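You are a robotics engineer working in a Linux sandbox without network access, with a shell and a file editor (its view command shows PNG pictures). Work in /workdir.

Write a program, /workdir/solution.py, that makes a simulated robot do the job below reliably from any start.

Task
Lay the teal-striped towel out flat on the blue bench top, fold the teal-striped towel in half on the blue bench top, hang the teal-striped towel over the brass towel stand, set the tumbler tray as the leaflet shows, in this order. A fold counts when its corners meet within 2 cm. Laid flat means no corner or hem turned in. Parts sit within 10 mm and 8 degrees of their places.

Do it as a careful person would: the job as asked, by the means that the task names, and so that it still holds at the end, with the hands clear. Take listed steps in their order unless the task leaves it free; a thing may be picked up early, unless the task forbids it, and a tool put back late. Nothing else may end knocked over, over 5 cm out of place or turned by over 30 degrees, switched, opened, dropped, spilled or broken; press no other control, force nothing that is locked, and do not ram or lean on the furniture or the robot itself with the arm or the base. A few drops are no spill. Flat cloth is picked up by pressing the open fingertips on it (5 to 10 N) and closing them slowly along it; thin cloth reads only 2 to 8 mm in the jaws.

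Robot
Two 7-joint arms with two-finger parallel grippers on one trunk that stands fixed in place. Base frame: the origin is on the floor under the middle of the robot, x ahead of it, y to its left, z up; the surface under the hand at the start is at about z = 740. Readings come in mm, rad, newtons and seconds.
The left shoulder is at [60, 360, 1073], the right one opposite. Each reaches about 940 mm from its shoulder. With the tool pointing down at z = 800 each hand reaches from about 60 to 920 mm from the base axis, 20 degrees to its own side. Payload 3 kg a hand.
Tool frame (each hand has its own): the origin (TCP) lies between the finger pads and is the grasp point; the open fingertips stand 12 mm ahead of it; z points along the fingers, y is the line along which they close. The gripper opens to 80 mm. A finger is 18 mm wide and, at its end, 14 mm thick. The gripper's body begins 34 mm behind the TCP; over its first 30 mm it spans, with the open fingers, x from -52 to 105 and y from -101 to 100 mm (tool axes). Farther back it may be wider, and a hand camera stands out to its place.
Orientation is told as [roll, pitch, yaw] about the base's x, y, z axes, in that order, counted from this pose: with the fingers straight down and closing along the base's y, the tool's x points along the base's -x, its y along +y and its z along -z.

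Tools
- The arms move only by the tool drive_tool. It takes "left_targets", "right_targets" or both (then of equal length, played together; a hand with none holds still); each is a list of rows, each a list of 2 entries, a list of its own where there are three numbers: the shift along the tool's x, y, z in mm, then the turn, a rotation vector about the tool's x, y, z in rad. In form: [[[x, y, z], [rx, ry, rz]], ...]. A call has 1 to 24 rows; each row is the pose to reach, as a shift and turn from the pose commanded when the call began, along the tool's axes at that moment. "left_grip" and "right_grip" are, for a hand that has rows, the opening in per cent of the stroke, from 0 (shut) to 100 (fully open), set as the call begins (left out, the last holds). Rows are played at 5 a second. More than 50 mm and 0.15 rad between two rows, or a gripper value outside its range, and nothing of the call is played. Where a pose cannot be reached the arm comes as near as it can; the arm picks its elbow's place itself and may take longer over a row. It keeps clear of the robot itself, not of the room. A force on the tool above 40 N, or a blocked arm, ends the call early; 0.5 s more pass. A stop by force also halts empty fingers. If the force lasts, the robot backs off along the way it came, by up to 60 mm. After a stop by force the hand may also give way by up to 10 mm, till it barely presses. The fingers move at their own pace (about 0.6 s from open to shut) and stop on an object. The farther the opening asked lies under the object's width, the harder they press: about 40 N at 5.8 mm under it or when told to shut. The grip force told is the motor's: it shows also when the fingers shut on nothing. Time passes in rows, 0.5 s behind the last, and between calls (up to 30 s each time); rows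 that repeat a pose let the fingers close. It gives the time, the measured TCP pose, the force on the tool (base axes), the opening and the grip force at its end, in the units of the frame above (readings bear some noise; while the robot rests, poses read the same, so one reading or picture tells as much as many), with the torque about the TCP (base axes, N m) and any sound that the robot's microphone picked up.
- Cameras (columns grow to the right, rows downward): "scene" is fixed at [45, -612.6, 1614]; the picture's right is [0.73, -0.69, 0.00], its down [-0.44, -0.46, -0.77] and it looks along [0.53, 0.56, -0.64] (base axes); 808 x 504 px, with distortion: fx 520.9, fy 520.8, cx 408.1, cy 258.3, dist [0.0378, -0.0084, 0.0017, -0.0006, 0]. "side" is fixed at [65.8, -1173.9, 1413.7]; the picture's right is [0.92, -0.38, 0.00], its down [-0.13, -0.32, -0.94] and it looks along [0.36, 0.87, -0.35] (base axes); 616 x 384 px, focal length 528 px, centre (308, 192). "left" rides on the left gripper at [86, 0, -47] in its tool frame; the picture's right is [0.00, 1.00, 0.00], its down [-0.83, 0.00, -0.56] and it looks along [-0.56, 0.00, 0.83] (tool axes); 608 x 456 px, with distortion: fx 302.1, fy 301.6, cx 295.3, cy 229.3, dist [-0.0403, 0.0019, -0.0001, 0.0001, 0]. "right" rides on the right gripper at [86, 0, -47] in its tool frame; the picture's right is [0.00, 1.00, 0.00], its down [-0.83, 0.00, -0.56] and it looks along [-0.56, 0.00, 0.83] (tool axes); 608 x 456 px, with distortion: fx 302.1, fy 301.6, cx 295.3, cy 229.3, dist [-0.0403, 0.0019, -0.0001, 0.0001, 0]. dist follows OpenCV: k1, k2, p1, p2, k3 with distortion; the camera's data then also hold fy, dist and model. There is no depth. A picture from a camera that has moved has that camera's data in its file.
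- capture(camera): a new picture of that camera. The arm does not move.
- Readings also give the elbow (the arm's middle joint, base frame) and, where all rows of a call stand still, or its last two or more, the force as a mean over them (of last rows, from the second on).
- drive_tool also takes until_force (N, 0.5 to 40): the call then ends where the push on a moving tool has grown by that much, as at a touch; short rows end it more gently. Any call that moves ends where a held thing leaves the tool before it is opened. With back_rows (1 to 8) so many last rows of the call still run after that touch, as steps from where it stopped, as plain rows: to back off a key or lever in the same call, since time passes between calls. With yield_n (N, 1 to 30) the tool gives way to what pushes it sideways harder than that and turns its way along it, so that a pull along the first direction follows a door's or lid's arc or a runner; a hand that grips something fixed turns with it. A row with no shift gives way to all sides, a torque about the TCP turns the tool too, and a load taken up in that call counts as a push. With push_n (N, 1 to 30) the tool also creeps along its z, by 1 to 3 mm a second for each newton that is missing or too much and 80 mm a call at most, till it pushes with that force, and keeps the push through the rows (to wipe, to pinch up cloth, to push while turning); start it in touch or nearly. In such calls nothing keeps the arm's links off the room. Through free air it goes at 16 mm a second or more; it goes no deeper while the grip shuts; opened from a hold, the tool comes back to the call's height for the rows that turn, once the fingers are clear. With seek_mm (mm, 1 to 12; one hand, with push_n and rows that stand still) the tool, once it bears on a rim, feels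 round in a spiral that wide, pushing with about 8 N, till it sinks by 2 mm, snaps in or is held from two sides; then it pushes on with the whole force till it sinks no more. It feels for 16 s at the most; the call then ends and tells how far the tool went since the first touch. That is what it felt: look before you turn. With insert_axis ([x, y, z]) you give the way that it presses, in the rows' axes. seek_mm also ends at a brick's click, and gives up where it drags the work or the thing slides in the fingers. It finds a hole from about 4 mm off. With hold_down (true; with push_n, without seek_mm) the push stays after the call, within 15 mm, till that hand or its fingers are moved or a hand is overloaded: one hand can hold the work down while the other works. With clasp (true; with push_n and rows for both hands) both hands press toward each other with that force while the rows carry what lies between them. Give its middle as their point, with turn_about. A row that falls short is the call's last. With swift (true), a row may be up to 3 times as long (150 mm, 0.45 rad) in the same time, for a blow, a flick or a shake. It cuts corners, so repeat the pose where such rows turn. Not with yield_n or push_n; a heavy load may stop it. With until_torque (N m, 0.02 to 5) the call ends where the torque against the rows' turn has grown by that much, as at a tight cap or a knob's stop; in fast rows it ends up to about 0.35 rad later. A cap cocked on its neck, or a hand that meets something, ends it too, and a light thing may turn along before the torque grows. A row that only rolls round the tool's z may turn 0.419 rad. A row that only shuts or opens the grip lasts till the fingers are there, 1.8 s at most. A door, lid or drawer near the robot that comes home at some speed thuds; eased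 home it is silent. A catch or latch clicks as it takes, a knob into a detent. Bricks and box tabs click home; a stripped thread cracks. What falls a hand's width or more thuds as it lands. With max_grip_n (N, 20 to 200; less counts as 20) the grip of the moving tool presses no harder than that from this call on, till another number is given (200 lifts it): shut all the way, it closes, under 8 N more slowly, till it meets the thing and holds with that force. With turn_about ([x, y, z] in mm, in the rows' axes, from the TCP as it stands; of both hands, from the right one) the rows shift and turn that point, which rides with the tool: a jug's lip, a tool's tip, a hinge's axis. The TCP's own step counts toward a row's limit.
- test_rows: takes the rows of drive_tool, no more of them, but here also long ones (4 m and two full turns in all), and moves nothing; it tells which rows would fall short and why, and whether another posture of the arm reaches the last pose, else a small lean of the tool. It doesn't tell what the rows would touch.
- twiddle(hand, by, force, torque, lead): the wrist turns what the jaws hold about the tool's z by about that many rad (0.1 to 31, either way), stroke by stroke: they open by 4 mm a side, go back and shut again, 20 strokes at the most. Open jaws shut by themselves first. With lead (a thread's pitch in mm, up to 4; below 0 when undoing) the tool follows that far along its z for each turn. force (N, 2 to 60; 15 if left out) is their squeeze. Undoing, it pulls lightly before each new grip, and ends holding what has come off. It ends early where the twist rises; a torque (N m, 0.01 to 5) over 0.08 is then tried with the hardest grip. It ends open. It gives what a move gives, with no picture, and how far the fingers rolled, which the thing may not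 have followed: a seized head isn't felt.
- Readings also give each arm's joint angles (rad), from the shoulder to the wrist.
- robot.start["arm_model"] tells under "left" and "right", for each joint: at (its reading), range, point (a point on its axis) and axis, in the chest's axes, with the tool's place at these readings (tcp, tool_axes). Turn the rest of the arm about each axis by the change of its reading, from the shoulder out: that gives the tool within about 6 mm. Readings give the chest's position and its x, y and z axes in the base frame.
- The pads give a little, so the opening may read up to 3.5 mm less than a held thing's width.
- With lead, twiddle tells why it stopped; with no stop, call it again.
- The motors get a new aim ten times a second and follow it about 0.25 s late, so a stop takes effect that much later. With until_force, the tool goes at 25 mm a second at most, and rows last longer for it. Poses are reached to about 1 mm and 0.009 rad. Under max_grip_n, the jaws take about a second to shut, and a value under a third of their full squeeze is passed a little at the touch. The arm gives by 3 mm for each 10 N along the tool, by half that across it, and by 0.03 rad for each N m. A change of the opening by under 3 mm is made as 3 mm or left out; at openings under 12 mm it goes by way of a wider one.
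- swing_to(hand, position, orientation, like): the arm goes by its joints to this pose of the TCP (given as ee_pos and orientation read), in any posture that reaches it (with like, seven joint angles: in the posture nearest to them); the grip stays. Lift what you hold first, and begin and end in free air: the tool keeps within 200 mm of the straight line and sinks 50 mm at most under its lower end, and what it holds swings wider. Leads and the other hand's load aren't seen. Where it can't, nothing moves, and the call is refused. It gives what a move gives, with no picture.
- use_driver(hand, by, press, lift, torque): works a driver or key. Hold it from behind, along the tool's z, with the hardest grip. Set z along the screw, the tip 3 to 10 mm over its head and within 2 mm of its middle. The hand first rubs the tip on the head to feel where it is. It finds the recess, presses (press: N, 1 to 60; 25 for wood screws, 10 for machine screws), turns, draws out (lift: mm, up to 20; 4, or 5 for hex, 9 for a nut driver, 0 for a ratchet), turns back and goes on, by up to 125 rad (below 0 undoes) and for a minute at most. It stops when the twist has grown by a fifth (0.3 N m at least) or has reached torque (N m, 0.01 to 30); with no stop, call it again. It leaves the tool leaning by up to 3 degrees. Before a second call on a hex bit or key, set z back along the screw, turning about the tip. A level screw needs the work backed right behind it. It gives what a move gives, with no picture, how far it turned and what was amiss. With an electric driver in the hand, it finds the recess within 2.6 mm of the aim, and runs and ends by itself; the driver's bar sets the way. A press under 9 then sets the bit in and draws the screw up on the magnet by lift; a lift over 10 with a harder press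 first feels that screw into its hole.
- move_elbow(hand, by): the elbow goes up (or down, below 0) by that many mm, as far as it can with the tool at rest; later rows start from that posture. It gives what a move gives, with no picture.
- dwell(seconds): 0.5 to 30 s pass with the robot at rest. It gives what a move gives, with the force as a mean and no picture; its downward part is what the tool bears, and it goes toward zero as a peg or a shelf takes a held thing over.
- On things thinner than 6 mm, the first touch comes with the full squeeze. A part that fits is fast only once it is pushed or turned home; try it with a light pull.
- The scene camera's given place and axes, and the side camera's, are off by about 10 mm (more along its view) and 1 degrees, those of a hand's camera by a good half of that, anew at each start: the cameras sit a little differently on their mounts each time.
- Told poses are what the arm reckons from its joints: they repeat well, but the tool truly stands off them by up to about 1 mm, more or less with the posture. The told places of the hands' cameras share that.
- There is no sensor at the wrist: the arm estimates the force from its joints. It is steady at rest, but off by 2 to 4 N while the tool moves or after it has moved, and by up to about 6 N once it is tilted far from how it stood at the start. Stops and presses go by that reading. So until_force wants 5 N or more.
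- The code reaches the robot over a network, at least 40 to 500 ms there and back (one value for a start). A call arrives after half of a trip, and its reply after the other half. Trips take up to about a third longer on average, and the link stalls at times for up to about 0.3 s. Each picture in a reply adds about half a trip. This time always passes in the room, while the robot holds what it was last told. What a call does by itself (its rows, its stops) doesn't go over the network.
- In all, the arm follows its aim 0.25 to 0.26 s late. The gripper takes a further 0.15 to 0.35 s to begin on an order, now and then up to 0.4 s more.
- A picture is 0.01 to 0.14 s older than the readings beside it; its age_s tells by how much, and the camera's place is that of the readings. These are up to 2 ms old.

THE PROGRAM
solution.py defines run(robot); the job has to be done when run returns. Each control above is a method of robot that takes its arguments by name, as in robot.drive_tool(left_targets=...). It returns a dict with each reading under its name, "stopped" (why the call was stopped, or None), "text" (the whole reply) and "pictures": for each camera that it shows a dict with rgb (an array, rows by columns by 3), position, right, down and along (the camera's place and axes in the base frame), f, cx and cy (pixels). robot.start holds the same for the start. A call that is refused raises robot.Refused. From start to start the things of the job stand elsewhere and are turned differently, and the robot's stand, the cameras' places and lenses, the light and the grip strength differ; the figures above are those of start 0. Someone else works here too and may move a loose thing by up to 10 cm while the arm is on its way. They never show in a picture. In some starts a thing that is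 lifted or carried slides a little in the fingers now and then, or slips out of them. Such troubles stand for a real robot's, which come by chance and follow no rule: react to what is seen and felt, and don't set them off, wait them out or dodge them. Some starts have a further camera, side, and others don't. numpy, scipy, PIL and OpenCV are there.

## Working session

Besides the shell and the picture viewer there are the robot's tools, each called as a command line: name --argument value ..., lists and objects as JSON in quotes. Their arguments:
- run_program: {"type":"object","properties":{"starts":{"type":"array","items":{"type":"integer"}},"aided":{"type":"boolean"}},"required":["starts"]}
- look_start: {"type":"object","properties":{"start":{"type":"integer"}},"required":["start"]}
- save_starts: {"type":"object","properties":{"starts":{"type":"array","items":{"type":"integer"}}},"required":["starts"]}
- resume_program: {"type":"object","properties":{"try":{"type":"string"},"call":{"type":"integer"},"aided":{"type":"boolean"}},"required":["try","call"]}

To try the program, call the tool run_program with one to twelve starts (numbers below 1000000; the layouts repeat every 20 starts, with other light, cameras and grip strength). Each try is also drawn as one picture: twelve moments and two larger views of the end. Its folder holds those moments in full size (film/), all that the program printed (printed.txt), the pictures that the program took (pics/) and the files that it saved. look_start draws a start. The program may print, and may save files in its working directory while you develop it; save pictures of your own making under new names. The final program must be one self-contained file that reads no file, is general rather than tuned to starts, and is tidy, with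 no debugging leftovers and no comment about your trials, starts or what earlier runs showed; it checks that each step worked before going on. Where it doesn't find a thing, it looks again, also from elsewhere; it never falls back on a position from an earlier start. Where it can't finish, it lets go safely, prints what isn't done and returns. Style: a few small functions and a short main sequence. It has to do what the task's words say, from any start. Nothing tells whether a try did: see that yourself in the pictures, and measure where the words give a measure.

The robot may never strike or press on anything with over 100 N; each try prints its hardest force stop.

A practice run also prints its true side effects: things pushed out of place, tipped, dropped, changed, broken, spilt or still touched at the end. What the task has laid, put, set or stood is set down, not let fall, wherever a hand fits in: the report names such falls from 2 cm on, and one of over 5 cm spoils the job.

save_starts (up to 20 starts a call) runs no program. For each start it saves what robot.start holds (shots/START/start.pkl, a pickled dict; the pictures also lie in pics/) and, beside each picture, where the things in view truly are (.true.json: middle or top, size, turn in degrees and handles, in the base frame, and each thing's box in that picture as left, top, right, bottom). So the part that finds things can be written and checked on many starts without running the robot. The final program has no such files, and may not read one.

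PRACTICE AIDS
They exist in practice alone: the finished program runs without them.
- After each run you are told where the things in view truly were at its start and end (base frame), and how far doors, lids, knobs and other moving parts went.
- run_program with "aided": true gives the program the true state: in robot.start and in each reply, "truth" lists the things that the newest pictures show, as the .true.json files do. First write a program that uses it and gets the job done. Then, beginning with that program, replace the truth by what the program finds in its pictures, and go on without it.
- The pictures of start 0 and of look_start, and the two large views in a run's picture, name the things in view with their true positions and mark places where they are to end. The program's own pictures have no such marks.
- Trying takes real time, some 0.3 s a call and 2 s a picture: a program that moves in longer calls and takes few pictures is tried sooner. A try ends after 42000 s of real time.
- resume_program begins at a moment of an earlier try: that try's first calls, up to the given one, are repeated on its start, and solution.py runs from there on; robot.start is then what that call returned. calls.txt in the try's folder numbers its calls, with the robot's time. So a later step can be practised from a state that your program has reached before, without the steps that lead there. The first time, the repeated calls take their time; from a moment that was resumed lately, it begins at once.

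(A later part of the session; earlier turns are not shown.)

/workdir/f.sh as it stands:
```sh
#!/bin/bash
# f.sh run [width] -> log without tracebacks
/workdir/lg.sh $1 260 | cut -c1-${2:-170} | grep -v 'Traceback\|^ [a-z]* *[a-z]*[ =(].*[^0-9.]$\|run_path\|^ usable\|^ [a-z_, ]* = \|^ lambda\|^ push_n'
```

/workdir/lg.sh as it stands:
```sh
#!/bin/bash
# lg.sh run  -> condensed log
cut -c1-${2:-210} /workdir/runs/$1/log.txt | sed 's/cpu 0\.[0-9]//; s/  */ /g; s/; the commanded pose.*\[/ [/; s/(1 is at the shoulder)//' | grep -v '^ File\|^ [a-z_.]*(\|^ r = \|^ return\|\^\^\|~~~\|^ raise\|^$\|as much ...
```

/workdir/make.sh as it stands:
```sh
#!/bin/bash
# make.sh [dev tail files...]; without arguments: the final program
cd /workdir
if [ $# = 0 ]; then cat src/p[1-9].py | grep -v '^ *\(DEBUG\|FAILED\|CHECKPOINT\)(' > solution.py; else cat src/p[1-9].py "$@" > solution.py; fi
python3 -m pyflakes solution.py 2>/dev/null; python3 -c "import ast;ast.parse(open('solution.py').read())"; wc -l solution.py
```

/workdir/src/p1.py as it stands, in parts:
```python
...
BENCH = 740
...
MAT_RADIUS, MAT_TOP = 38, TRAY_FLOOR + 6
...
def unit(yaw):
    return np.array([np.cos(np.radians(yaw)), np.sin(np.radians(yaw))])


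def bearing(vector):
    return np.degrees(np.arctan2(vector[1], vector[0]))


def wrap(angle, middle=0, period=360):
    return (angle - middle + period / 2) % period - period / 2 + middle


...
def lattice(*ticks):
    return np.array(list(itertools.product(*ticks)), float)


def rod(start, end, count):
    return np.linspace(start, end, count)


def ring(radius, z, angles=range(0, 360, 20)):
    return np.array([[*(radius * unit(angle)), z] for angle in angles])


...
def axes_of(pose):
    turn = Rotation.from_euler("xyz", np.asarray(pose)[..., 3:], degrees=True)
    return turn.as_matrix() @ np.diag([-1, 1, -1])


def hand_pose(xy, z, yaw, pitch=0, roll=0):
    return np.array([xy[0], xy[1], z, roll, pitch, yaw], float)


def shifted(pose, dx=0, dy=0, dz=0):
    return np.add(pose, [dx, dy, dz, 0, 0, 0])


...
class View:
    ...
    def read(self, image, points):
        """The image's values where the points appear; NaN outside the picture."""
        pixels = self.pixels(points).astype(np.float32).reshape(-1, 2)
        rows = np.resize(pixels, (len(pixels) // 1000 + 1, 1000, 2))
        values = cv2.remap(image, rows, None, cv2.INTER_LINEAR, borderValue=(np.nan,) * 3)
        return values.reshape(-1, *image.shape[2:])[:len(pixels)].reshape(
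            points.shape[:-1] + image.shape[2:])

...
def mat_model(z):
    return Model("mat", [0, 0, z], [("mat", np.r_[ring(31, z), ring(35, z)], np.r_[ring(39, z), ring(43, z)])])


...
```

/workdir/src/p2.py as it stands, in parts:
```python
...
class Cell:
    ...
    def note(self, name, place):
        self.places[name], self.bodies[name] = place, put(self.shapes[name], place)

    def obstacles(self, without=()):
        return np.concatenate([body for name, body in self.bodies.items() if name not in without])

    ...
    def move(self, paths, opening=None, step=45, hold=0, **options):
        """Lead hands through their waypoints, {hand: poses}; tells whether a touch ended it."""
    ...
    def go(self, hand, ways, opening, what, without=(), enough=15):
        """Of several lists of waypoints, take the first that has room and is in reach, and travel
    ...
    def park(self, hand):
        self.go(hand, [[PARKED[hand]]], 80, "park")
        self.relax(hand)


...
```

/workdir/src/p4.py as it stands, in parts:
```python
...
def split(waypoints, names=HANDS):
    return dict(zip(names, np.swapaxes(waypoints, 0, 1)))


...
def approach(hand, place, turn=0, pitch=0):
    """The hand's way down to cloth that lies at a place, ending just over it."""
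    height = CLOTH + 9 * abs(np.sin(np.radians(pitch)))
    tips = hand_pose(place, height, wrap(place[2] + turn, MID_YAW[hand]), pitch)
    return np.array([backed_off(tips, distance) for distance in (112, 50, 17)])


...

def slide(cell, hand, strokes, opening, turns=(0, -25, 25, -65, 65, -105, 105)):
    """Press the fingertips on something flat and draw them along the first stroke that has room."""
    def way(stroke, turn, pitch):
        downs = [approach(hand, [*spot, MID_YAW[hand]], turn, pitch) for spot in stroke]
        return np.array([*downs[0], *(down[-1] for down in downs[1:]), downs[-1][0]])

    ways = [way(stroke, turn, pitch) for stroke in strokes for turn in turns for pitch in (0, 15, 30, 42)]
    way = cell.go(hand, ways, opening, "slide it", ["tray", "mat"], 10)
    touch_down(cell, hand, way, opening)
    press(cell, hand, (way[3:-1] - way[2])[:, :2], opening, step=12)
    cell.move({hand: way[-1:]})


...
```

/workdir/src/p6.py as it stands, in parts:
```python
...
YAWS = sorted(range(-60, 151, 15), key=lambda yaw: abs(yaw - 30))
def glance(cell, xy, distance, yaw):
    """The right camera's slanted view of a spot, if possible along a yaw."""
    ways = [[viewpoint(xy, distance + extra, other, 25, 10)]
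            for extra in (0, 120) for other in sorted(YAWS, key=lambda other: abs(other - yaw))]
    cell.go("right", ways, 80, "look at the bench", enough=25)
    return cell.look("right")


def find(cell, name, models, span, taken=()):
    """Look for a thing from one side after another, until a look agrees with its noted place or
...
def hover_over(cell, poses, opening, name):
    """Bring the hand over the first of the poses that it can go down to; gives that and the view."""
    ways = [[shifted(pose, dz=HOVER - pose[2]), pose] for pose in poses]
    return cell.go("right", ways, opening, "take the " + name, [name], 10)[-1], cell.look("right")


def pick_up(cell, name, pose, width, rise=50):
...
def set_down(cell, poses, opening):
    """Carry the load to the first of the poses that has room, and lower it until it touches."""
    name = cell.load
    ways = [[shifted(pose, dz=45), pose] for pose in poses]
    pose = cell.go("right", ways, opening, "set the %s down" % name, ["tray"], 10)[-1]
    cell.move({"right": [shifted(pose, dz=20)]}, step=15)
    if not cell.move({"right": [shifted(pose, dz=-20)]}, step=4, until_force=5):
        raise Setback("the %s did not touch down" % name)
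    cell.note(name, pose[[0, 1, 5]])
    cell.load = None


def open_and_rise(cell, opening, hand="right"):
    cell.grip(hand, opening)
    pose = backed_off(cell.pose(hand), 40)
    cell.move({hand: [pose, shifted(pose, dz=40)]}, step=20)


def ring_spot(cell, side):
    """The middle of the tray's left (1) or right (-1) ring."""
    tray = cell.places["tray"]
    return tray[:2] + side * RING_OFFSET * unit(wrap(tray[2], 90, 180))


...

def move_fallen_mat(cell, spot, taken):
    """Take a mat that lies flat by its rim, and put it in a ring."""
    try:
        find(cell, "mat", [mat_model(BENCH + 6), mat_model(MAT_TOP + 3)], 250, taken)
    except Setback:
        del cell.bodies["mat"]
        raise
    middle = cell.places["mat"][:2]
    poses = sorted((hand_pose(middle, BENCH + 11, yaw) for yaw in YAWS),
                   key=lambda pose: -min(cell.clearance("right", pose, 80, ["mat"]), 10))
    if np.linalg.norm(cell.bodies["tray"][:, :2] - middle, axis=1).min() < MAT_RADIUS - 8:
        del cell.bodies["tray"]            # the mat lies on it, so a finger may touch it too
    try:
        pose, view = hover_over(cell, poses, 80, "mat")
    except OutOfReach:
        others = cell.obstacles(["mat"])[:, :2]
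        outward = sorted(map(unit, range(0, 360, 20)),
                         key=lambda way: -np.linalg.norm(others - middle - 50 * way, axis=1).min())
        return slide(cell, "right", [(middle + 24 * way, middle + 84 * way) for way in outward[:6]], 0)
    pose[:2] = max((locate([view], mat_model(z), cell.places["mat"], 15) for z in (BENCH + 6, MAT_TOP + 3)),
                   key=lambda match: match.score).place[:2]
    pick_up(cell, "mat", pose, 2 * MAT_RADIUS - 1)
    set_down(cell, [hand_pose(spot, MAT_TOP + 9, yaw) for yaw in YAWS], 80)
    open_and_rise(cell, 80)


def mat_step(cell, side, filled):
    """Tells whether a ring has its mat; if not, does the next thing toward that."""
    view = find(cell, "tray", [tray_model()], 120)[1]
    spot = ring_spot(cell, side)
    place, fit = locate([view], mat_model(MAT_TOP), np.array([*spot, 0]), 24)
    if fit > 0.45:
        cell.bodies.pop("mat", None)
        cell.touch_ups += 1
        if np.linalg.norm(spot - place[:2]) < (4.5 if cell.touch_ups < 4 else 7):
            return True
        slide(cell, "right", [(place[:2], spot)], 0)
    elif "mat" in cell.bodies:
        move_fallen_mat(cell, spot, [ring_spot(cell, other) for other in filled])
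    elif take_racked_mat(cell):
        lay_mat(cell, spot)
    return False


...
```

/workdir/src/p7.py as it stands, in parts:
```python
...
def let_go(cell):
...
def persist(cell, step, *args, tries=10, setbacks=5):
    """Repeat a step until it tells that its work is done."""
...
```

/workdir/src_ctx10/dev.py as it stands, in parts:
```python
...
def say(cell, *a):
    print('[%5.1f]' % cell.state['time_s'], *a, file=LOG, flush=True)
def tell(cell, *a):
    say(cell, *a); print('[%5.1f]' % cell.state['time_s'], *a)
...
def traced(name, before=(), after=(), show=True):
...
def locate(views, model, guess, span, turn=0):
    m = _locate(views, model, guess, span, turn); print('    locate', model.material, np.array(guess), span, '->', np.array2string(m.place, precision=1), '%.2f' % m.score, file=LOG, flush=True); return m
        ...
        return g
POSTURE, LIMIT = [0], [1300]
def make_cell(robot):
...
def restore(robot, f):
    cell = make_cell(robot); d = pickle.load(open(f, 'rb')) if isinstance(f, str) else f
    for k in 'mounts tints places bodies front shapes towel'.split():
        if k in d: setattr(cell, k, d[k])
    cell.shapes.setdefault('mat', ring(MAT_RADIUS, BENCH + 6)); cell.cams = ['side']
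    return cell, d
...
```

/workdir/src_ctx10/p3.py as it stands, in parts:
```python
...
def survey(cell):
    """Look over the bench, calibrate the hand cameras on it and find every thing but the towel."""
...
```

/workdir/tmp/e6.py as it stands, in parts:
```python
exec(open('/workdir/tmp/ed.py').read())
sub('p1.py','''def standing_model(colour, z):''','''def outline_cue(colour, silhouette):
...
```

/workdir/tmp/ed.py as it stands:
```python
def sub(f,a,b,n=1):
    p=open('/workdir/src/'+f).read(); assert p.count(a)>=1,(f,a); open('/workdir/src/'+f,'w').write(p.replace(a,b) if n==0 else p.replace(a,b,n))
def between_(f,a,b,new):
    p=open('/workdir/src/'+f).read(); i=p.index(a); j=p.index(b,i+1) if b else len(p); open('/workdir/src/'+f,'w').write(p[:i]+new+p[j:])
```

```bash
cd /workdir && python3 - <<'E'
exec(open('/workdir/tmp/ed.py').read())
between_('p6.py','def move_fallen_mat','def mat_step','''def draw_mat_clear(cell, middle):
    """Slide a mat away from the things round it and from the bench's edge."""
    others = np.r_[cell.obstacles(["mat"])[:, :2], [ring_spot(cell, side) for side in (-1, 0, 1)],
                   lattice([cell.front + 10], range(-800, 600, 20))]
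    ways = sorted(map(unit, range(0, 360, 20)), key=lambda way: -np.linalg.norm(others - middle - 50 * way, axis=1).min())
    slide(cell, "right", [(middle + 24 * way, middle + 84 * way) for way in ways[:6]], 0, step=3)


def move_fallen_mat(cell, spot, taken):
    """Take a mat that lies flat by its rim, and put it in a ring."""
    models = [mat_model(BENCH + 6), mat_model(MAT_TOP + 3)]
    try:
        find(cell, "mat", models, 250, taken)
    except Setback:
        del cell.bodies["mat"]
        raise
    place = cell.places["mat"]
    try:
        pose, view = hover_over(cell, [hand_pose(place, BENCH + 12, yaw) for yaw in YAWS], 80, "mat")
    except OutOfReach:
        return draw_mat_clear(cell, place[:2])
    pose[:2] = max((locate([view], model, place, 15) for model in models), key=lambda match: match.score).place[:2]
    pick_up(cell, "mat", pose, 2 * MAT_RADIUS - 3)
    set_down(cell, [hand_pose(spot, MAT_TOP + 9, yaw) for yaw in YAWS], 80)
    open_and_rise(cell, 80)


''')
sub('p6.py','''    if fit > 0.45:
        cell.bodies.pop("mat", None)
        cell.touch_ups += 1
        if np.linalg.norm(spot - place[:2]) < (4.5 if cell.touch_ups < 4 else 7):
            return True
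        slide(cell, "right", [(place[:2], spot)], 0)
''','''    off = np.linalg.norm(spot - place[:2])
    if fit > 0.45 and off < 30:
        cell.bodies.pop("mat", None)
        cell.touch_ups += 1
        if off < (4.5 if cell.touch_ups < 4 else 7):
            return True
        cell.note("mat", place)
        slide(cell, "right", [(place[:2], spot)], 0, step=2)
''')
sub('p6.py','dz=-20)]}, step=4, until_force=5)','dz=-20)]}, step=3, until_force=5)')
sub('p4.py','def slide(cell, hand, strokes, opening, turns','def slide(cell, hand, strokes, opening, step=12, turns')
sub('p4.py','[:, :2], opening, step=12)','[:, :2], opening, step=step)')
E
sed -i 's/for along, across, fake in .*/for along, across, fake in ((25, 50, 0), (-10, 60, 0), (-30, 72, 0), (0, 0, 0), (0, 22, 0), (-105, 0, 0), (-40, -58, 0), (-47, -27, 0), (-72, 8, 0), (-47, -36, 0), (-40, 52, 1), (-30, 66, 1)):/' src/t.py; ./make.sh src/dev.py src/t.py
```

```text
1769 solution.py
```

resume_program --try "068_start606" --call 11

```text
start 606: the program ran to its end; ended at 1138 s after 761 calls; force stops 29, the hardest at 64 N; side effects: none; picture: runs/076_start606/film.png
truly, at the start (base frame, mm): 
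truly, at the end (base frame, mm): 
[ 85.8] SETBACK stopped in row 7 (right hand): the force on the tool passed its limit at 40 N (the readings are from after the stop); th mat_step>move_fallen_mat>draw_mat_clear>slide>press>move
[183.9] OK 25 50
[271.9] OK -10 60
[285.7] harness stopped in row 2 (right hand): the held thing left the tool; the commanded pose is now the measured one
[295.1] OK -30 72
[350.4] OK 0 0
[404.5] OK 0 22
[489.4] OK -105 0
[562.6] SETBACK stopped in row 13 (right hand): the force on the tool passed its limit at 52 N (the readings are from after the stop); t mat_step>move_fallen_mat>draw_mat_clear>slide>press>move
[600.4] SETBACK stopped in row 9 (right hand): the force on the tool passed its limit at 55 N (the readings are from after the stop); th mat_step>move_fallen_mat>draw_mat_clear>slide>press>move
[620.1] SETBACK stopped in row 4 (right hand): the force on the tool passed its limit at 44 N (the readings are from after the stop); th mat_step>slide>press>move
[658.0] OK -40 -58
[691.5] SETBACK stopped in row 2 (right hand): the force on the tool passed its limit at 43 N (the readings are from after the stop); th mat_step>slide>press>move
[712.0] SETBACK stopped in row 4 (right hand): the force on the tool passed its limit at 43 N (the readings are from after the stop); th mat_step>slide>press>move
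[737.2] SETBACK stopped in row 4 (right hand): the force on the tool passed its limit at 55 N (the readings are from after the stop); th mat_step>slide>press>move
[758.1] SETBACK stopped in row 3 (right hand): the force on the tool passed its limit at 50 N (the readings are from after the stop); th mat_step>slide>press>move
[778.4] SETBACK stopped in row 4 (right hand): the force on the tool passed its limit at 40 N (the readings are from after the stop); th mat_step>slide>press>move
[799.3] SETBACK stopped in row 5 (right hand): the force on the tool passed its limit at 54 N (the readings are from after the stop); th mat_step>slide>press>move
[827.6] OK -47 -27
[839.0] harness the fingers missed the mat
[865.4] OK -72 8
[914.0] SETBACK stopped in row 7 (right hand): the force on the tool passed its limit at 40 N (the readings are from after the stop); th mat_step>move_fallen_mat>draw_mat_clear>slide>press>move
[952.5] OK -47 -36
[1029.8] OK -40 52
[1138.0] OK -30 66
```

```bash
cd /workdir && ./f.sh 076_start606 170 | grep -v "posture\| edge -\?1 \|search green\|search brown\|During\|lay_down\|search mat\|search tray\|SETBACK stopped" | sed 's/L \[[^]]*\] [0-9.]* //; s/(the readings.*//; s/the force on the tool//; s/; the commanded.*//; s/stop.sound: stopped in//' | cut -c1-100; ls runs/076_start606/pics | grep png | tr '\n' ' '
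```

```text
 locate mat [ 312. -632. 0.] 24 -> [0. 0. 0.] 0.00
 locate mat [ 404. -325. -16.] 12 -> [ 402.7 -324.5 -16.6] 0.91
[ 29.2] pick_up mat R [ 403. -325. 920. 0. 0. -17.] 5.2 
[ 36.8] set_down R [ 318. -642. 800. 43. -0. 30.] 5.2 
[ 42.8] lay_mat R [ 326. -655. 880. 43. 0. 30.] 76.2 
 locate mat [ 313. -632. 0.] 24 -> [ 314.3 -634.6 0. ] 0.73
[ 56.2] pick_up mat R [ 313. -632. 801. 0. 0. 30.] 71.2 
[ 61.0] set_down R [ 386. -582. 764. -0. -0. 30.] 71.2 
[ 64.2] PLACED 25 50
 locate mat [ 312. -631. 0.] 24 -> [0. 0. 0.] 0.00
 [83.8]  row 10 (right hand):  passed its limit at 44 N 
 [85.8]  row 7 (right hand):  passed its limit at 40 N 
 locate mat [ 312. -632. 0.] 24 -> [0. 0. 0.] 0.00
 [112.7]  row 7 (right hand):  passed its limit at 50 N 
[118.0] slide right R [ 454. -649. 853. 0. 0. 65.] 0.0 
 locate mat [ 313. -633. 0.] 24 -> [0. 0. 0.] 0.00
[145.9] slide right R [ 489. -680. 853. -0. 0. 65.] 0.0 
 locate mat [ 313. -632. 0.] 24 -> [0. 0. 0.] 0.00
 locate mat [ 467. -661. 44.] 15 -> [ 468. -663.8 43.8] 0.99
 locate mat [ 467. -661. 44.] 15 -> [ 466.4 -666.7 43.8] 0.82
[171.4] pick_up mat R [ 468. -664. 801. -0. -0. 60.] 72.0 
[177.1] set_down R [ 312. -632. 761. 0. 0. 30.] 72.0 
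 locate mat [ 313. -632. 0.] 24 -> [ 315.4 -632.5 0. ] 0.94
[183.9] OK 25 50
[197.3] pick_up mat R [ 313. -632. 801. 0. 0. 30.] 71.5 
[202.2] set_down R [ 382. -620. 763. 0. -0. 30.] 71.2 
[205.7] PLACED -10 60
 locate mat [ 313. -632. 0.] 24 -> [0. 0. 0.] 0.00
[232.6] slide right R [ 461. -646. 853. 0. 0. 65.] 0.0 
 locate mat [ 313. -633. 0.] 24 -> [0. 0. 0.] 0.00
 locate mat [ 426. -635. -4.] 15 -> [ 427.2 -636.7 -3.7] 1.00
 locate mat [ 426. -635. -4.] 15 -> [ 428.2 -640.2 -3.7] 0.82
[258.3] pick_up mat R [ 427. -636. 801. 0. 0. 105.] 71.8 
[265.1] set_down R [ 314. -633. 762. -0. -0. 30.] 71.5 
 locate mat [ 313. -632. 0.] 24 -> [ 316.5 -632.3 0. ] 0.92
[271.9] OK -10 60
 [285.7]  row 2 (right hand): the held thing left the tool []
[285.7] harness stopped in row 2 (right hand): the held thing left the tool
[291.7] PLACED -30 72
 locate mat [ 313. -633. 0.] 24 -> [ 316.4 -635. 0. ] 0.97
[295.1] OK -30 72
[308.2] pick_up mat R [ 313. -633. 802. 0. 0. 30.] 71.5 
[313.1] set_down R [ 330. -589. 765. 0. 0. 30.] 71.5 
[316.7] PLACED 0 0
 locate mat [ 313. -633. 0.] 24 -> [ 332. -590.1 0. ] 0.72
 locate mat [ 334. -589. 32.] 15 -> [ 333.6 -589.7 31.7] 0.62
 locate mat [ 334. -589. 32.] 15 -> [ 331. -588.5 31.7] 0.80
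 [333.0]  row 14 (right hand):  passed its limit at 40 N 
[337.4] pick_up mat R [ 331. -589. 803. 0. 0. 0.] 72.0 
[343.9] set_down R [ 312. -633. 761. -0. 0. 30.] 72.0 
 locate mat [ 314. -633. 0.] 24 -> [ 315.7 -633.8 0. ] 0.97
[350.4] OK 0 0
[363.0] pick_up mat R [ 313. -633. 801. 0. 0. 30.] 71.2 
[367.8] set_down R [ 351. -597. 765. 0. 0. 30.] 71.5 
[371.2] PLACED 0 22
 locate mat [ 314. -633. 0.] 24 -> [ 351.9 -597. 0. ] 0.84
 locate mat [ 352. -597. 29.] 15 -> [ 355.7 -597.7 29.3] 0.70
 locate mat [ 352. -597. 29.] 15 -> [ 350.5 -595.5 29.3] 0.90
[391.9] pick_up mat R [ 350. -595. 801. 0. 0. -15.] 72.0 
[398.0] set_down R [ 314. -633. 762. 0. 0. 30.] 72.0 
 locate mat [ 313. -633. 0.] 24 -> [ 315.9 -633.9 0. ] 0.95
[404.5] OK 0 22
[417.2] pick_up mat R [ 313. -633. 802. 0. 0. 30.] 71.5 
[421.9] set_down R [ 292. -687. 765. 0. 0. 30.] 71.5 
[425.3] PLACED -105 0
 locate mat [ 313. -634. 0.] 24 -> [ 303. -660.7 0. ] 0.11
[452.2] slide right R [ 280. -770. 854. 0. 1. 65.] 0.0 
 locate mat [ 313. -634. 0.] 24 -> [0. 0. 0.] 0.00
 locate mat [ 288. -729. 35.] 15 -> [ 287.5 -730.5 34.6] 1.00
 locate mat [ 288. -729. 35.] 15 -> [ 285.2 -733.2 34.6] 0.82
[477.0] pick_up mat R [ 288. -730. 802. 0. 0. 45.] 72.0 
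[482.5] set_down R [ 313. -634. 761. 0. -0. 30.] 71.5 
 locate mat [ 313. -633. 0.] 24 -> [ 316.5 -634.1 0. ] 0.93
[489.4] OK -105 0
[503.8] pick_up mat R [ 313. -634. 801. -0. 0. 30.] 71.5 
[508.4] set_down R [ 262. -605. 765. 0. 0. 30.] 71.5 
[512.2] PLACED -40 -58
 locate mat [ 313. -633. 0.] 24 -> [ 270.3 -607. 0. ] 0.56
[537.2] slide right R [ 291. -482. 845. 0. 30. 41.] 0.0 
 locate mat [ 312. -633. 0.] 24 -> [ 290.9 -604.9 0. ] 0.10
 [559.2]  row 8 (right hand):  passed its limit at 45 N 
 [562.6]  row 13 (right hand):  passed its limit at 52 N 
 locate mat [ 312. -633. 0.] 24 -> [ 273.3 -621.4 0. ] 0.85
 [597.7]  row 13 (right hand):  passed its limit at 54 N 
 [600.4]  row 9 (right hand):  passed its limit at 55 N 
 locate mat [ 313. -634. 0.] 24 -> [ 287.5 -634.1 0. ] 0.96
 [618.7]  row 3 (right hand):  passed its limit at 40 N 
 [620.1]  row 4 (right hand):  passed its limit at 44 N 
 locate mat [ 312. -633. 0.] 24 -> [ 289.2 -635.3 0. ] 0.83
[642.3] slide right R [ 311. -633. 855. -0. -0. 65.] 0.0 
 locate mat [ 312. -633. 0.] 24 -> [ 305.1 -634.7 0. ] 0.79
[655.8] slide right R [ 312. -632. 854. -0. -0. 65.] 0.0 
 locate mat [ 312. -633. 0.] 24 -> [ 309.8 -630.6 0. ] 0.73
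[658.0] OK -40 -58
[670.1] pick_up mat R [ 312. -633. 801. 0. 0. 30.] 71.8 
[674.9] set_down R [ 287. -623. 764. -0. 0. 30.] 71.8 
[678.5] PLACED -47 -27
 locate mat [ 312. -633. 0.] 24 -> [ 286.6 -624.8 0. ] 0.84
 [690.3]  row 3 (right hand):  passed its limit at 46 N 
 [691.5]  row 2 (right hand):  passed its limit at 43 N 
 locate mat [ 312. -633. 0.] 24 -> [ 286.4 -624. 0. ] 0.98
 [710.6]  row 5 (right hand):  passed its limit at 50 N 
 [712.0]  row 4 (right hand):  passed its limit at 43 N 
 locate mat [ 311. -633. 0.] 24 -> [ 290.6 -623.2 0. ] 0.83
 [735.8]  row 4 (right hand):  passed its limit at 64 N 
 [737.2]  row 4 (right hand):  passed its limit at 55 N 
 locate mat [ 313. -634. 0.] 24 -> [ 290.6 -624.4 0. ] 0.94
 [753.8]  row 2 (right hand):  passed its limit at 43 N 
 [756.8]  row 5 (right hand):  passed its limit at 53 N 
 [758.1]  row 3 (right hand):  passed its limit at 50 N 
 locate mat [ 312. -633. 0.] 24 -> [ 293.2 -626.5 0. ] 0.82
 [777.0]  row 3 (right hand):  passed its limit at 55 N 
 [778.4]  row 4 (right hand):  passed its limit at 40 N 
 locate mat [ 313. -633. 0.] 24 -> [ 295.7 -626.3 0. ] 0.95
 [797.7]  row 4 (right hand):  passed its limit at 43 N 
 [799.3]  row 5 (right hand):  passed its limit at 54 N 
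 locate mat [ 312. -632. 0.] 24 -> [ 300.7 -625.9 0. ] 0.80
 [821.9]  row 7 (right hand):  passed its limit at 46 N 
[824.2] slide right R [ 313. -633. 854. -1. -0. 65.] 0.0 
 locate mat [ 312. -632. 0.] 24 -> [ 305.9 -629.6 0. ] 0.73
[827.6] OK -47 -27
[839.0] harness the fingers missed the mat
[845.4] PLACED -72 8
 locate mat [ 313. -632. 0.] 24 -> [ 306.3 -630.5 0. ] 0.72
[860.8] slide right R [ 312. -632. 856. 0. 0. 65.] 0.0 
 locate mat [ 313. -633. 0.] 24 -> [ 310.4 -629.7 0. ] 0.72
[865.4] OK -72 8
[879.9] pick_up mat R [ 313. -633. 801. 0. -0. 30.] 71.5 
[884.6] set_down R [ 279. -620. 765. 0. -0. 30.] 71.5 
[888.5] PLACED -47 -36
 locate mat [ 311. -634. 0.] 24 -> [ 278.3 -619.7 0. ] 0.84
 [912.0]  row 11 (right hand):  passed its limit at 40 N 
 [914.0]  row 7 (right hand):  passed its limit at 40 N 
 locate mat [ 313. -633. 0.] 24 -> [ 292.7 -604.7 0. ] 0.91
 locate mat [ 291. -607. 51.] 15 -> [ 293.5 -604.5 51. ] 0.68
 locate mat [ 291. -607. 51.] 15 -> [ 292.1 -603.5 51. ] 0.86
 [936.5]  row 13 (right hand):  passed its limit at 40 N 
[940.3] pick_up mat R [ 292. -604. 802. -0. -0. -15.] 71.5 
[946.7] set_down R [ 314. -633. 761. -0. 0. 30.] 71.5 
 locate mat [ 314. -633. 0.] 24 -> [ 314.2 -635.3 0. ] 0.84
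[952.5] OK -47 -36
 [960.4]  row 12 (right hand):  passed its limit at 40 N 
[964.7] pick_up mat R [ 314. -633. 801. -0. 0. 30.] 71.5 
[969.4] set_down R [ 365. -644. 765. 0. 0. 30.] 71.5 
[972.4] PLACED -40 52
 locate mat [ 315. -634. 0.] 24 -> [ 335.6 -648.2 0. ] 0.10
[997.7] slide right R [ 285. -672. 854. -0. -0. 40.] 0.0 
 locate mat [ 313. -635. 0.] 24 -> [ 318.4 -662.2 0. ] 0.93
[1013.5] slide right R [ 313. -634. 854. 0. 0. 40.] 0.0 
 locate mat [ 312. -634. 0.] 24 -> [ 314. -640.1 0. ] 0.90
[1027.5] slide right R [ 313. -633. 855. 1. 0. 40.] 0.0 
 locate mat [ 312. -634. 0.] 24 -> [ 313.4 -637.2 0. ] 0.88
[1029.8] OK -40 52
[1042.1] pick_up mat R [ 313. -634. 801. 0. 0. 30.] 71.5 
[1047.0] set_down R [ 380. -643. 765. 0. 0. 30.] 71.5 
[1050.0] PLACED -30 66
 locate mat [ 312. -634. 0.] 24 -> [0. 0. 0.] 0.00
 [1076.5]  row 15 (right hand):  passed its limit at 40 N 
[1080.1] slide right R [ 338. -716. 843. 1. 30. 170.] 0.0 
 locate mat [ 312. -634. 0.] 24 -> [0. 0. 0.] 0.00
[1107.7] slide right R [ 433. -769. 853. -0. 0. 65.] 0.0 
 locate mat [ 312. -634. 0.] 24 -> [0. 0. 0.] 0.00
 locate mat [ 419. -739. 12.] 15 -> [ 419.6 -743.1 12.3] 1.00
 locate mat [ 419. -739. 12.] 15 -> [ 417.1 -745.2 12.3] 0.82
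[1126.9] pick_up mat R [ 419. -743. 801. -0. 0. 45.] 71.8 
[1132.4] set_down R [ 312. -634. 761. 0. 0. 30.] 71.5 
 locate mat [ 312. -633. 0.] 24 -> [ 315.6 -633.7 0. ] 0.86
[1138.0] OK -30 66
014_right.png 020_right.png 023_right.png 042_right.png 045_right.png 062_right.png 065_right.png 078_side.png 079_left.png 081_right.png 088_right.png 091_right.png 108_right.png 111_right.png 115_right.png 130_right.png 133_right.png 137_right.png 140_right.png 155_right.png 159_right.png 175_right.png 178_right.png 192_right.png 195_right.png 198_right.png 202_right.png 216_right.png 219_right.png 232_right.png 235_right.png 250_right.png 253_right.png 257_right.png 272_right.png 275_right.png 290_right.png 293_right.png 296_right.png 311_right.png 315_right.png 330_right.png 333_right.png 346_right.png 349_right.png 352_right.png 355_right.png 369_right.png 372_right.png 387_right.png 390_right.png 403_right.png 406_right.png 417_side.png 418_left.png 419_right.png 425_right.png 428_right.png 431_right.png 442_side.png 443_left.png 444_right.png 450_right.png 459_side.png 460_left.png 461_right.png 467_right.png 477_right.png 488_right.png 491_right.png 505_right.png 514_side.png 515_left.png 516_right.png 522_right.png 530_side.png 531_left.png 532_right.png 538_right.png 547_side.png 548_left.png 549_right.png 555_right.png 564_side.png 565_left.png 566_right.png 573_right.png 581_side.png 582_left.png 583_right.png 589_right.png 597_side.png 598_left.png 599_right.png 606_right.png 617_right.png 620_right.png 630_right.png 641_right.png 644_right.png 658_right.png 661_right.png 672_side.png 673_left.png 674_right.png 680_right.png 683_right.png 686_right.png 689_right.png 704_right.png 707_right.png 721_right.png 724_right.png 737_right.png 747_right.png 757_right.png 760_right.png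 775_right.png 778_right.png 792_right.png 795_right.png 798_right.png 811_right.png 814_right.png 817_right.png 820_right.png 833_right.png 
```

```bash
cd /workdir && cat > src/t.py <<'E'
for n in 'slide pick_up set_down lay_mat stand_up'.split(): traced(n)
def take(cell, lenient):
    models = [mat_model(BENCH + 6), mat_model(MAT_TOP + 2)]
    find(cell, "mat", models, 120)
    place = cell.places["mat"]
    toward = bearing(place[:2] - ring_spot(cell, -1))
    yaws = sorted(YAWS, key=lambda yaw: abs(wrap(yaw - toward, 0, 180))) if lenient else YAWS
    tray = cell.bodies.pop('tray')
    try:
        pose, view = hover_over(cell, [hand_pose(place, BENCH + 12, yaw) for yaw in yaws], 80, "mat")
        pose[:2] = locate([view], models[1], place, 15).place[:2]
        pick_up(cell, "mat", pose, 2 * MAT_RADIUS - 3)
    finally: cell.bodies['tray'] = tray
def run(robot):
    cell, d = restore(robot, '/workdir/runs/068_start606/survey.pkl'); cell.state = dict(robot.start)
    cell.park('left')
    persist(cell, mat_step, -1, [], tries=14, setbacks=7)
    cell.note('mat', np.array([*ring_spot(cell, -1), 0]))
    for along, across in ((-47, -27), (-47, -36), (-72, 8), (-47, 20), (-60, -20), (-47, -14), (-25, 30), (-47, 42), (-20, -44), (-85, 0), (-30, 0), (-47, 0)):
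        tray = cell.places['tray']; yaw = wrap(tray[2], 90, 180)
        spot = tray[:2] + along * unit(yaw) + across * unit(yaw - 90)
        for _ in range(3):
            try:
                take(cell, 1)
                set_down(cell, [hand_pose(spot, MAT_TOP + 9, y) for y in YAWS], 80); open_and_rise(cell, 80)
                tell(cell, 'PLACED', along, across); break
            except Setback as e:
                tell(cell, 'harness', e); let_go(cell)
E
./make.sh src/dev.py src/t.py
```

```text
1778 solution.py
```

resume_program --try "068_start606" --call 11

```text
start 606: the program ran to its end; ended at 355 s after 248 calls; force stops 4, the hardest at 63 N; side effects: none; picture: runs/077_start606/film.png
truly, at the start (base frame, mm): 
truly, at the end (base frame, mm): 
[ 95.2] PLACED -47 -27
[120.7] PLACED -47 -36
[145.2] PLACED -72 8
[168.7] PLACED -47 20
[191.7] PLACED -60 -20
[214.1] PLACED -47 -14
[236.9] PLACED -25 30
[258.5] PLACED -47 42
[283.3] PLACED -20 -44
[308.5] PLACED -85 0
[332.2] PLACED -30 0
[354.4] PLACED -47 0
```

```bash
cd /workdir && grep "its limit" runs/077_start606/log.txt | cut -c1-120; python3 - <<'E'
exec(open('/workdir/tmp/ed.py').read())
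sub('p6.py','''    place = cell.places["mat"]
    try:
        pose, view = hover_over(cell, [hand_pose(place, BENCH + 12, yaw) for yaw in YAWS], 80, "mat")
''','''    place, yaws = cell.places["mat"], YAWS
    offset = min((place[:2] - ring_spot(cell, side) for side in (1, -1)), key=np.linalg.norm)
    if np.linalg.norm(offset) < 52:        # it leans on a ring's rim, and is taken where it crosses that
        yaws = sorted(YAWS, key=lambda yaw: abs(wrap(yaw - bearing(offset), 0, 180)))
        del cell.bodies["tray"]
    try:
        pose, view = hover_over(cell, [hand_pose(place, BENCH + 12, yaw) for yaw in yaws], 80, "mat")
''')
between_('p6.py','''    off = np.linalg.norm(spot - place[:2])
''','''    elif "mat" in cell.bodies:''','''    off = np.linalg.norm(spot - place[:2]) if fit > 0.45 else np.inf
    if off < (4.5 if cell.touch_ups < 3 else 7):
        cell.bodies.pop("mat", None)
        return True
    if fit > 0.45:
        cell.note("mat", place)
    if off < 12:
        cell.touch_ups += 1
        slide(cell, "right", [(place[:2], spot)], 0, step=2)
''')
sub('p6.py','mat_model(MAT_TOP + 3)','mat_model(MAT_TOP + 2)')
E
sed -n 105,160p src/p6.py; cat > src/t.py <<'E'
for n in 'slide pick_up set_down lay_mat stand_up'.split(): traced(n)
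def run(robot):
    cell, d = restore(robot, '/workdir/runs/068_start606/survey.pkl'); cell.state = dict(robot.start)
    cell.park('left')
    persist(cell, mat_step, -1, [], tries=14, setbacks=7)
    for along, across, fake in ((-47, -9, 0), (-47, -9, 0), (-47, -49, 0), (-47, 50, 0), (0, -35, 0), (0, 42, 0), (40, -20, 0), (-40, -58, 0), (-47, -27, 0), (-95, 0, 0), (-85, 40, 0), (-47, -75, 0)):
        tray = cell.places['tray']; yaw = wrap(tray[2], 90, 180)
        spot = tray[:2] + along * unit(yaw) + across * unit(yaw - 90)
        try:
            pose = hover_over(cell, [hand_pose(ring_spot(cell, -1), BENCH + 11, y) for y in YAWS], 80, 'tray')[0]
            pick_up(cell, 'mat', pose, 74)
            set_down(cell, [hand_pose(spot, MAT_TOP + 9, y) for y in YAWS], 80); open_and_rise(cell, 80)
        except Setback as e:
            tell(cell, 'harness', e); let_go(cell)
        say(cell, 'PLACED', along, across); cell.touch_ups = 0
        persist(cell, mat_step, -1, [], tries=14, setbacks=7)
        tell(cell, 'OK', along, across)
E
sed -i 's/POSTURE, LIMIT = \[0\], \[1300\]/POSTURE, LIMIT = [0], [1500]/' src/dev.py; ./make.sh src/dev.py src/t.py
```

```text
    [67.2] stop/sound: stopped in row 3 (right hand): the force on the tool passed its limit at 63 N (the readings are f
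    [154.8] stop/sound: stopped in row 13 (right hand): the force on the tool passed its limit at 40 N (the readings are
    [178.3] stop/sound: stopped in row 13 (right hand): the force on the tool passed its limit at 40 N (the readings are
    [294.9] stop/sound: stopped in row 13 (right hand): the force on the tool passed its limit at 44 N (the readings are
    cell.move({"right": [shifted(cell.pose("right"), dz=60)]})


def draw_mat_clear(cell, middle):
    """Slide a mat away from the things round it and from the bench's edge."""
    others = np.r_[cell.obstacles(["mat"])[:, :2], [ring_spot(cell, side) for side in (-1, 0, 1)],
                   lattice([cell.front + 10], range(-800, 600, 20))]
    ways = sorted(map(unit, range(0, 360, 20)), key=lambda way: -np.linalg.norm(others - middle - 50 * way, axis=1).min())
    slide(cell, "right", [(middle + 24 * way, middle + 84 * way) for way in ways[:6]], 0, step=3)


def move_fallen_mat(cell, spot, taken):
    """Take a mat that lies flat by its rim, and put it in a ring."""
    models = [mat_model(BENCH + 6), mat_model(MAT_TOP + 2)]
    try:
        find(cell, "mat", models, 250, taken)
    except Setback:
        del cell.bodies["mat"]
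        raise
    place, yaws = cell.places["mat"], YAWS
    offset = min((place[:2] - ring_spot(cell, side) for side in (1, -1)), key=np.linalg.norm)
    if np.linalg.norm(offset) < 52:        # it leans on a ring's rim, and is taken where it crosses that
        yaws = sorted(YAWS, key=lambda yaw: abs(wrap(yaw - bearing(offset), 0, 180)))
        del cell.bodies["tray"]
    try:
        pose, view = hover_over(cell, [hand_pose(place, BENCH + 12, yaw) for yaw in yaws], 80, "mat")
    except OutOfReach:
        return draw_mat_clear(cell, place[:2])
    pose[:2] = max((locate([view], model, place, 15) for model in models), key=lambda match: match.score).place[:2]
    pick_up(cell, "mat", pose, 2 * MAT_RADIUS - 3)
    set_down(cell, [hand_pose(spot, MAT_TOP + 9, yaw) for yaw in YAWS], 80)
    open_and_rise(cell, 80)


def mat_step(cell, side, filled):
    """Tells whether a ring has its mat; if not, does the next thing toward that."""
    view = find(cell, "tray", [tray_model()], 120)[1]
    spot = ring_spot(cell, side)
    place, fit = locate([view], mat_model(MAT_TOP), np.array([*spot, 0]), 24)
    off = np.linalg.norm(spot - place[:2]) if fit > 0.45 else np.inf
    if off < (4.5 if cell.touch_ups < 3 else 7):
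        cell.bodies.pop("mat", None)
        return True
    if fit > 0.45:
        cell.note("mat", place)
    if off < 12:
        cell.touch_ups += 1
        slide(cell, "right", [(place[:2], spot)], 0, step=2)
    elif "mat" in cell.bodies:
        move_fallen_mat(cell, spot, [ring_spot(cell, other) for other in filled])
    elif take_racked_mat(cell):
        lay_mat(cell, spot)
    return False


def stand_up(cell, colour):
1772 solution.py
```

resume_program --try "068_start606" --call 11

```text
start 606: the program ran to its end; ended at 914 s after 635 calls; force stops 18, the hardest at 86 N; side effects: none; picture: runs/078_start606/film.png
truly, at the start (base frame, mm): 
truly, at the end (base frame, mm): 
[ 78.8] OK -47 -9
[127.0] OK -47 -9
[174.5] OK -47 -49
[227.8] OK -47 50
[274.6] OK 0 -35
[315.2] SETBACK stopped in row 17 (right hand): the force on the tool passed its limit at 57 N (the readings are from after the stop); t mat_step>move_fallen_mat>draw_mat_clear>slide>press>move
[376.0] SETBACK stopped in row 9 (right hand): the force on the tool passed its limit at 40 N (the readings are from after the stop); th mat_step>move_fallen_mat>draw_mat_clear>slide>press>move
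[461.7] OK 0 42
[516.0] OK 40 -20
[586.4] SETBACK stopped in row 4 (right hand): the force on the tool passed its limit at 86 N (the readings are from after the stop); th mat_step>move_fallen_mat>draw_mat_clear>slide>press>move
[614.7] SETBACK stopped in row 3 (right hand): the force on the tool passed its limit at 46 N (the readings are from after the stop); th mat_step>move_fallen_mat>draw_mat_clear>slide>press>move
[676.5] OK -40 -58
[725.0] OK -47 -27
[789.5] OK -95 0
[894.0] OK -85 40
[904.9] harness the fingers missed the mat
[913.6] OK -47 -75
```

```bash
cd /workdir && ./f.sh 078_start606 170 | grep -v "posture\| edge -\?1 \|search green\|search brown\|During\|lay_down\|search tray\|SETBACK stopped" | sed 's/L \[[^]]*\] [0-9.]* //; s/(the readings.*//; s/the force on the tool//; s/; the commanded.*//; s/stop.sound: stopped in//' | cut -c1-100 > tmp/l.txt; sed -n '/PLACED 0 42/,/OK 0 42/p; /PLACED -40 -58/,/OK -40 -58/p; /PLACED -85 40/,/OK -85 40/p' tmp/l.txt; grep -c "its limit" tmp/l.txt;  grep -B1 -A1 "its limit" tmp/l.txt | head -30
```

```text
[293.5] PLACED 0 42
 locate mat [ 313. -632. 0.] 24 -> [ 328.3 -618.5 0. ] 0.09
 search mat -> [ 370.2 -602.7 62.7] 0.70
 search mat -> [ 364.3 -604.3 13.2] 0.78
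 [308.6]  row 11 (right hand):  passed its limit at 40 N 
 [311.2]  row 3 (right hand):  passed its limit at 40 N 
 [315.2]  row 17 (right hand):  passed its limit at 57 N 
 locate mat [ 313. -633. 0.] 24 -> [ 342.5 -609.7 0. ] 0.10
 search mat -> [ 372. -602.1 14.2] 0.83
 search mat -> [ 372.4 -605.9 -6.6] 0.84
 [343.8]  row 6 (right hand):  passed its limit at 40 N 
[349.2] slide right R [ 451. -635. 854. -0. -0. 65.] 0.0 
 locate mat [ 314. -633. 0.] 24 -> [0. 0. 0.] 0.00
 search mat -> [ 415.7 -619. 28.6] 0.91
 search mat -> [ 415.5 -622.4 28.3] 0.85
 search mat -> [ 414.1 -618.6 32.9] 0.85
 search mat -> [ 410.4 -616. 12.2] 0.78
 [373.4]  row 4 (right hand):  passed its limit at 41 N 
 [376.0]  row 9 (right hand):  passed its limit at 40 N 
 locate mat [ 314. -632. 0.] 24 -> [0. 0. 0.] 0.00
 search mat -> [ 431.5 -631.2 12.9] 0.87
 search mat -> [ 428.4 -628.4 0.3] 0.78
 search mat -> [ 433.1 -633.8 18.6] 0.87
 search mat -> [ 432. -637. 38.7] 0.78
 locate mat [ 433. -634. 19.] 15 -> [ 433.5 -633.2 18.6] 1.00
 locate mat [ 433. -634. 19.] 15 -> [ 434.5 -636.7 18.6] 0.89
[408.2] pick_up mat R [ 433. -633. 802. 0. 0. 105.] 71.5 
[415.4] set_down R [ 314. -632. 761. 0. -0. 30.] 71.5 
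 locate mat [ 312. -632. 0.] 24 -> [ 318. -626.7 0. ] 0.74
[437.5] slide right R [ 312. -632. 855. -0. 0. 65.] 0.0 
 locate mat [ 313. -632. 0.] 24 -> [ 316. -628.2 0. ] 0.73
[457.1] slide right R [ 311. -634. 854. -0. 0. 65.] 0.0 
 locate mat [ 312. -632. 0.] 24 -> [ 314.5 -629.4 0. ] 0.72
[461.7] OK 0 42
[536.4] PLACED -40 -58
 locate mat [ 312. -631. 0.] 24 -> [ 269.6 -603.3 0. ] 0.63
 search mat -> [ 265. -603.6 30.2] 0.69
 search mat -> [ 263.6 -601.1 17. ] 0.75
 [557.6]  row 7 (right hand):  passed its limit at 40 N 
[563.6] slide right R [ 293. -482. 844. 0. 30. 40.] 0.0 
 locate mat [ 312. -631. 0.] 24 -> [ 288.7 -618.6 0. ] 0.10
 search mat -> [ 258.9 -595.4 3.8] 0.73
 search mat -> [ 256.9 -593.1 40.3] 0.78
 [585.1]  row 5 (right hand):  passed its limit at 54 N 
 [586.4]  row 4 (right hand):  passed its limit at 86 N 
 locate mat [ 314. -633. 0.] 24 -> [ 292.6 -611.7 0. ] 0.10
 search mat -> [ 260.4 -598.6 -4.2] 0.87
 search mat -> [ 259.4 -602.1 -1.5] 0.86
 [613.4]  row 3 (right hand):  passed its limit at 83 N 
 [614.7]  row 3 (right hand):  passed its limit at 46 N 
 locate mat [ 313. -632. 0.] 24 -> [ 295.1 -611. 0. ] 0.09
 search mat -> [ 259.1 -598.2 -8. ] 0.77
 search mat -> [ 256.3 -600.6 33.5] 0.81
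 [642.9]  row 10 (right hand):  passed its limit at 79 N 
[647.6] slide right R [ 301. -671. 853. -1. 0. 65.] 0.0 
 locate mat [ 312. -633. 0.] 24 -> [ 279.4 -634. 0. ] 0.86
 search mat -> [ 281.2 -632.8 46.3] 0.70
 search mat -> [ 278.5 -636.3 45.6] 0.77
 locate mat [ 279. -636. 46.] 15 -> [ 280.1 -633.7 45.6] 0.72
 locate mat [ 279. -636. 46.] 15 -> [ 278.9 -633.8 45.6] 0.87
[664.9] pick_up mat R [ 279. -633. 802. 0. 0. 0.] 72.0 
[670.6] set_down R [ 312. -633. 761. 0. -0. 30.] 72.0 
 locate mat [ 314. -634. 0.] 24 -> [ 311.2 -632. 0. ] 0.72
[676.5] OK -40 -58
[808.4] PLACED -85 40
 locate mat [ 314. -635. 0.] 24 -> [ 337.3 -677.8 0. ] 0.63
 search mat -> [ 341. -682.3 27.5] 0.81
 search mat -> [ 336.7 -683.4 106.2] 0.85
 [828.5]  row 7 (right hand):  passed its limit at 42 N 
[833.7] slide right R [ 416. -712. 853. -0. 0. 65.] 0.0 
 locate mat [ 314. -635. 0.] 24 -> [ 342.6 -677.6 0. ] 0.48
 search mat -> [ 344.5 -684.1 225.6] 0.81
 search mat -> [ 340.7 -685.4 193.2] 0.86
 [854.3]  row 6 (right hand):  passed its limit at 40 N 
[859.8] slide right R [ 419. -714. 854. -0. -0. 65.] 0.0 
 locate mat [ 315. -635. 0.] 24 -> [0. 0. 0.] 0.00
 search mat -> [ 384.8 -701.8 14.8] 0.87
 search mat -> [ 379.7 -703.3 47. ] 0.80
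 search mat -> [ 385.4 -701.4 42. ] 0.89
 search mat -> [ 385.8 -704.9 0.3] 0.83
 locate mat [ 385. -701. 42.] 15 -> [ 385.8 -700.8 42. ] 0.99
 locate mat [ 385. -701. 42.] 15 -> [ 382.6 -700.4 42. ] 0.88
[881.5] pick_up mat R [ 385. -701. 803. 0. 0. -15.] 71.8 
[887.7] set_down R [ 316. -636. 761. 0. -0. 30.] 71.8 
 locate mat [ 315. -635. 0.] 24 -> [ 312.4 -637.2 0. ] 0.70
[894.0] OK -85 40
18
 locate mat [ 312. -632. 0.] 24 -> [ 315.3 -634.5 0. ] 0.73
 [51.6]  row 12 (right hand):  passed its limit at 46 N 
[ 55.3] pick_up mat R [ 312. -631. 801. 0. 0. 30.] 71.2 
--
 search mat -> [ 364.3 -604.3 13.2] 0.78
 [308.6]  row 11 (right hand):  passed its limit at 40 N 
 [311.2]  row 3 (right hand):  passed its limit at 40 N 
 [315.2]  row 17 (right hand):  passed its limit at 57 N 
 locate mat [ 313. -633. 0.] 24 -> [ 342.5 -609.7 0. ] 0.10
--
 search mat -> [ 372.4 -605.9 -6.6] 0.84
 [343.8]  row 6 (right hand):  passed its limit at 40 N 
[349.2] slide right R [ 451. -635. 854. -0. -0. 65.] 0.0 
--
 search mat -> [ 410.4 -616. 12.2] 0.78
 [373.4]  row 4 (right hand):  passed its limit at 41 N 
 [376.0]  row 9 (right hand):  passed its limit at 40 N 
 locate mat [ 314. -632. 0.] 24 -> [0. 0. 0.] 0.00
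--
[461.7] OK 0 42
 [471.8]  row 12 (right hand):  passed its limit at 40 N 
[475.5] pick_up mat R [ 312. -632. 800. -0. 0. 30.] 71.5 
--
[516.0] OK 40 -20
 [524.3]  row 12 (right hand):  passed its limit at 40 N 
[528.0] pick_up mat R [ 313. -632. 801. 0. 0. 30.] 71.5 
--
 search mat -> [ 263.6 -601.1 17. ] 0.75
 [557.6]  row 7 (right hand):  passed its limit at 40 N 
[563.6] slide right R [ 293. -482. 844. 0. 30. 40.] 0.0 
```

```bash
cd /workdir && python3 - <<'E'
exec(open('/workdir/tmp/ed.py').read())
between_('p6.py','''    offset = min((place''','''        del cell.bodies["tray"]''','''    offset = min(place[:2] - rod(ring_spot(cell, -1), ring_spot(cell, 1), 20), key=np.linalg.norm)
    if np.linalg.norm(offset) < 75:        # it lies on a rim of the tray, and is taken where it crosses that
        yaws = sorted(YAWS, key=lambda yaw: abs(wrap(yaw - bearing(offset), 0, 180)))
        yaws = yaws if np.linalg.norm(offset) < 47 else yaws[:4]
''')
E
cat > src/t.py <<'E'
def drag(cell, a, b, opening, push, pitch, **opt):
    yaw = wrap(bearing(a - b), 65) if pitch else 65
    ways = [approach('right', [*s, yaw], 0, pitch) for s in (a, b)]
    ways = [shifted(w, dz=-8) for w in ways]
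    cell.go('right', [ways[0][:2]], opening, 'x', ['tray', 'mat'], 5)
    cell.move({'right': ways[0][1:2]}); cell.move({'right': ways[0][2:3]}, step=2, until_force=6)
    f0 = np.array(cell.state['right_contact_force'])
    pose = cell.pose('right'); o = dict(push_n=push, insert_axis=(-axes_of(pose)[2]).tolist())
    try:
        cell.move({'right': [pose]}, opening, hold=2, **o); f1 = np.array(cell.state['right_contact_force'])
        cell.move({'right': [shifted(cell.pose('right'), *(b - a))]}, opening, step=3, **o, **opt); r = 'ok'
    except Setback as e: r = str(e)[:90]; f1 = None
    f2 = np.array(cell.state['right_contact_force'])
    cell.move({'right': [shifted(cell.pose('right'), dz=80)]})
    return f0, f1, f2, r
def run(robot):
    cell, d = restore(robot, '/workdir/runs/068_start606/survey.pkl'); cell.state = dict(robot.start)
    cell.park('left')
    persist(cell, mat_step, -1, [], tries=14, setbacks=7)
    for _ in range(3):
        try:
            pose = hover_over(cell, [hand_pose(ring_spot(cell, -1), BENCH + 11, y) for y in YAWS], 80, 'tray')[0]
            pick_up(cell, 'mat', pose, 74)
            set_down(cell, [hand_pose([500, -710], BENCH + 13, y) for y in YAWS], 80); open_and_rise(cell, 80); break
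        except Setback as e:
            tell(cell, 'harness', e); let_go(cell); persist(cell, mat_step, -1, [], tries=14, setbacks=7)
    def where():
        v = glance(cell, cell.places['mat'], 250, 65); m = locate([v], mat_model(BENCH + 6), cell.places['mat'], 70); cell.note('mat', m.place); return m.place[:2]
    p = where()
    for opening, push, opt in ((0, 7, {}), (24, 7, {}), (0, 3, {}), (24, 3, {}), (24, 7, dict(yield_n=12))):
        for way in (0, 180):
            r = drag(cell, p, p + 40 * unit(way), opening, push, 0, **opt); q = where()
            tell(cell, opening, push, opt, way, 'moved', q - p, *r); p = q
E
./make.sh src/dev.py src/t.py
```

```text
1789 solution.py
```

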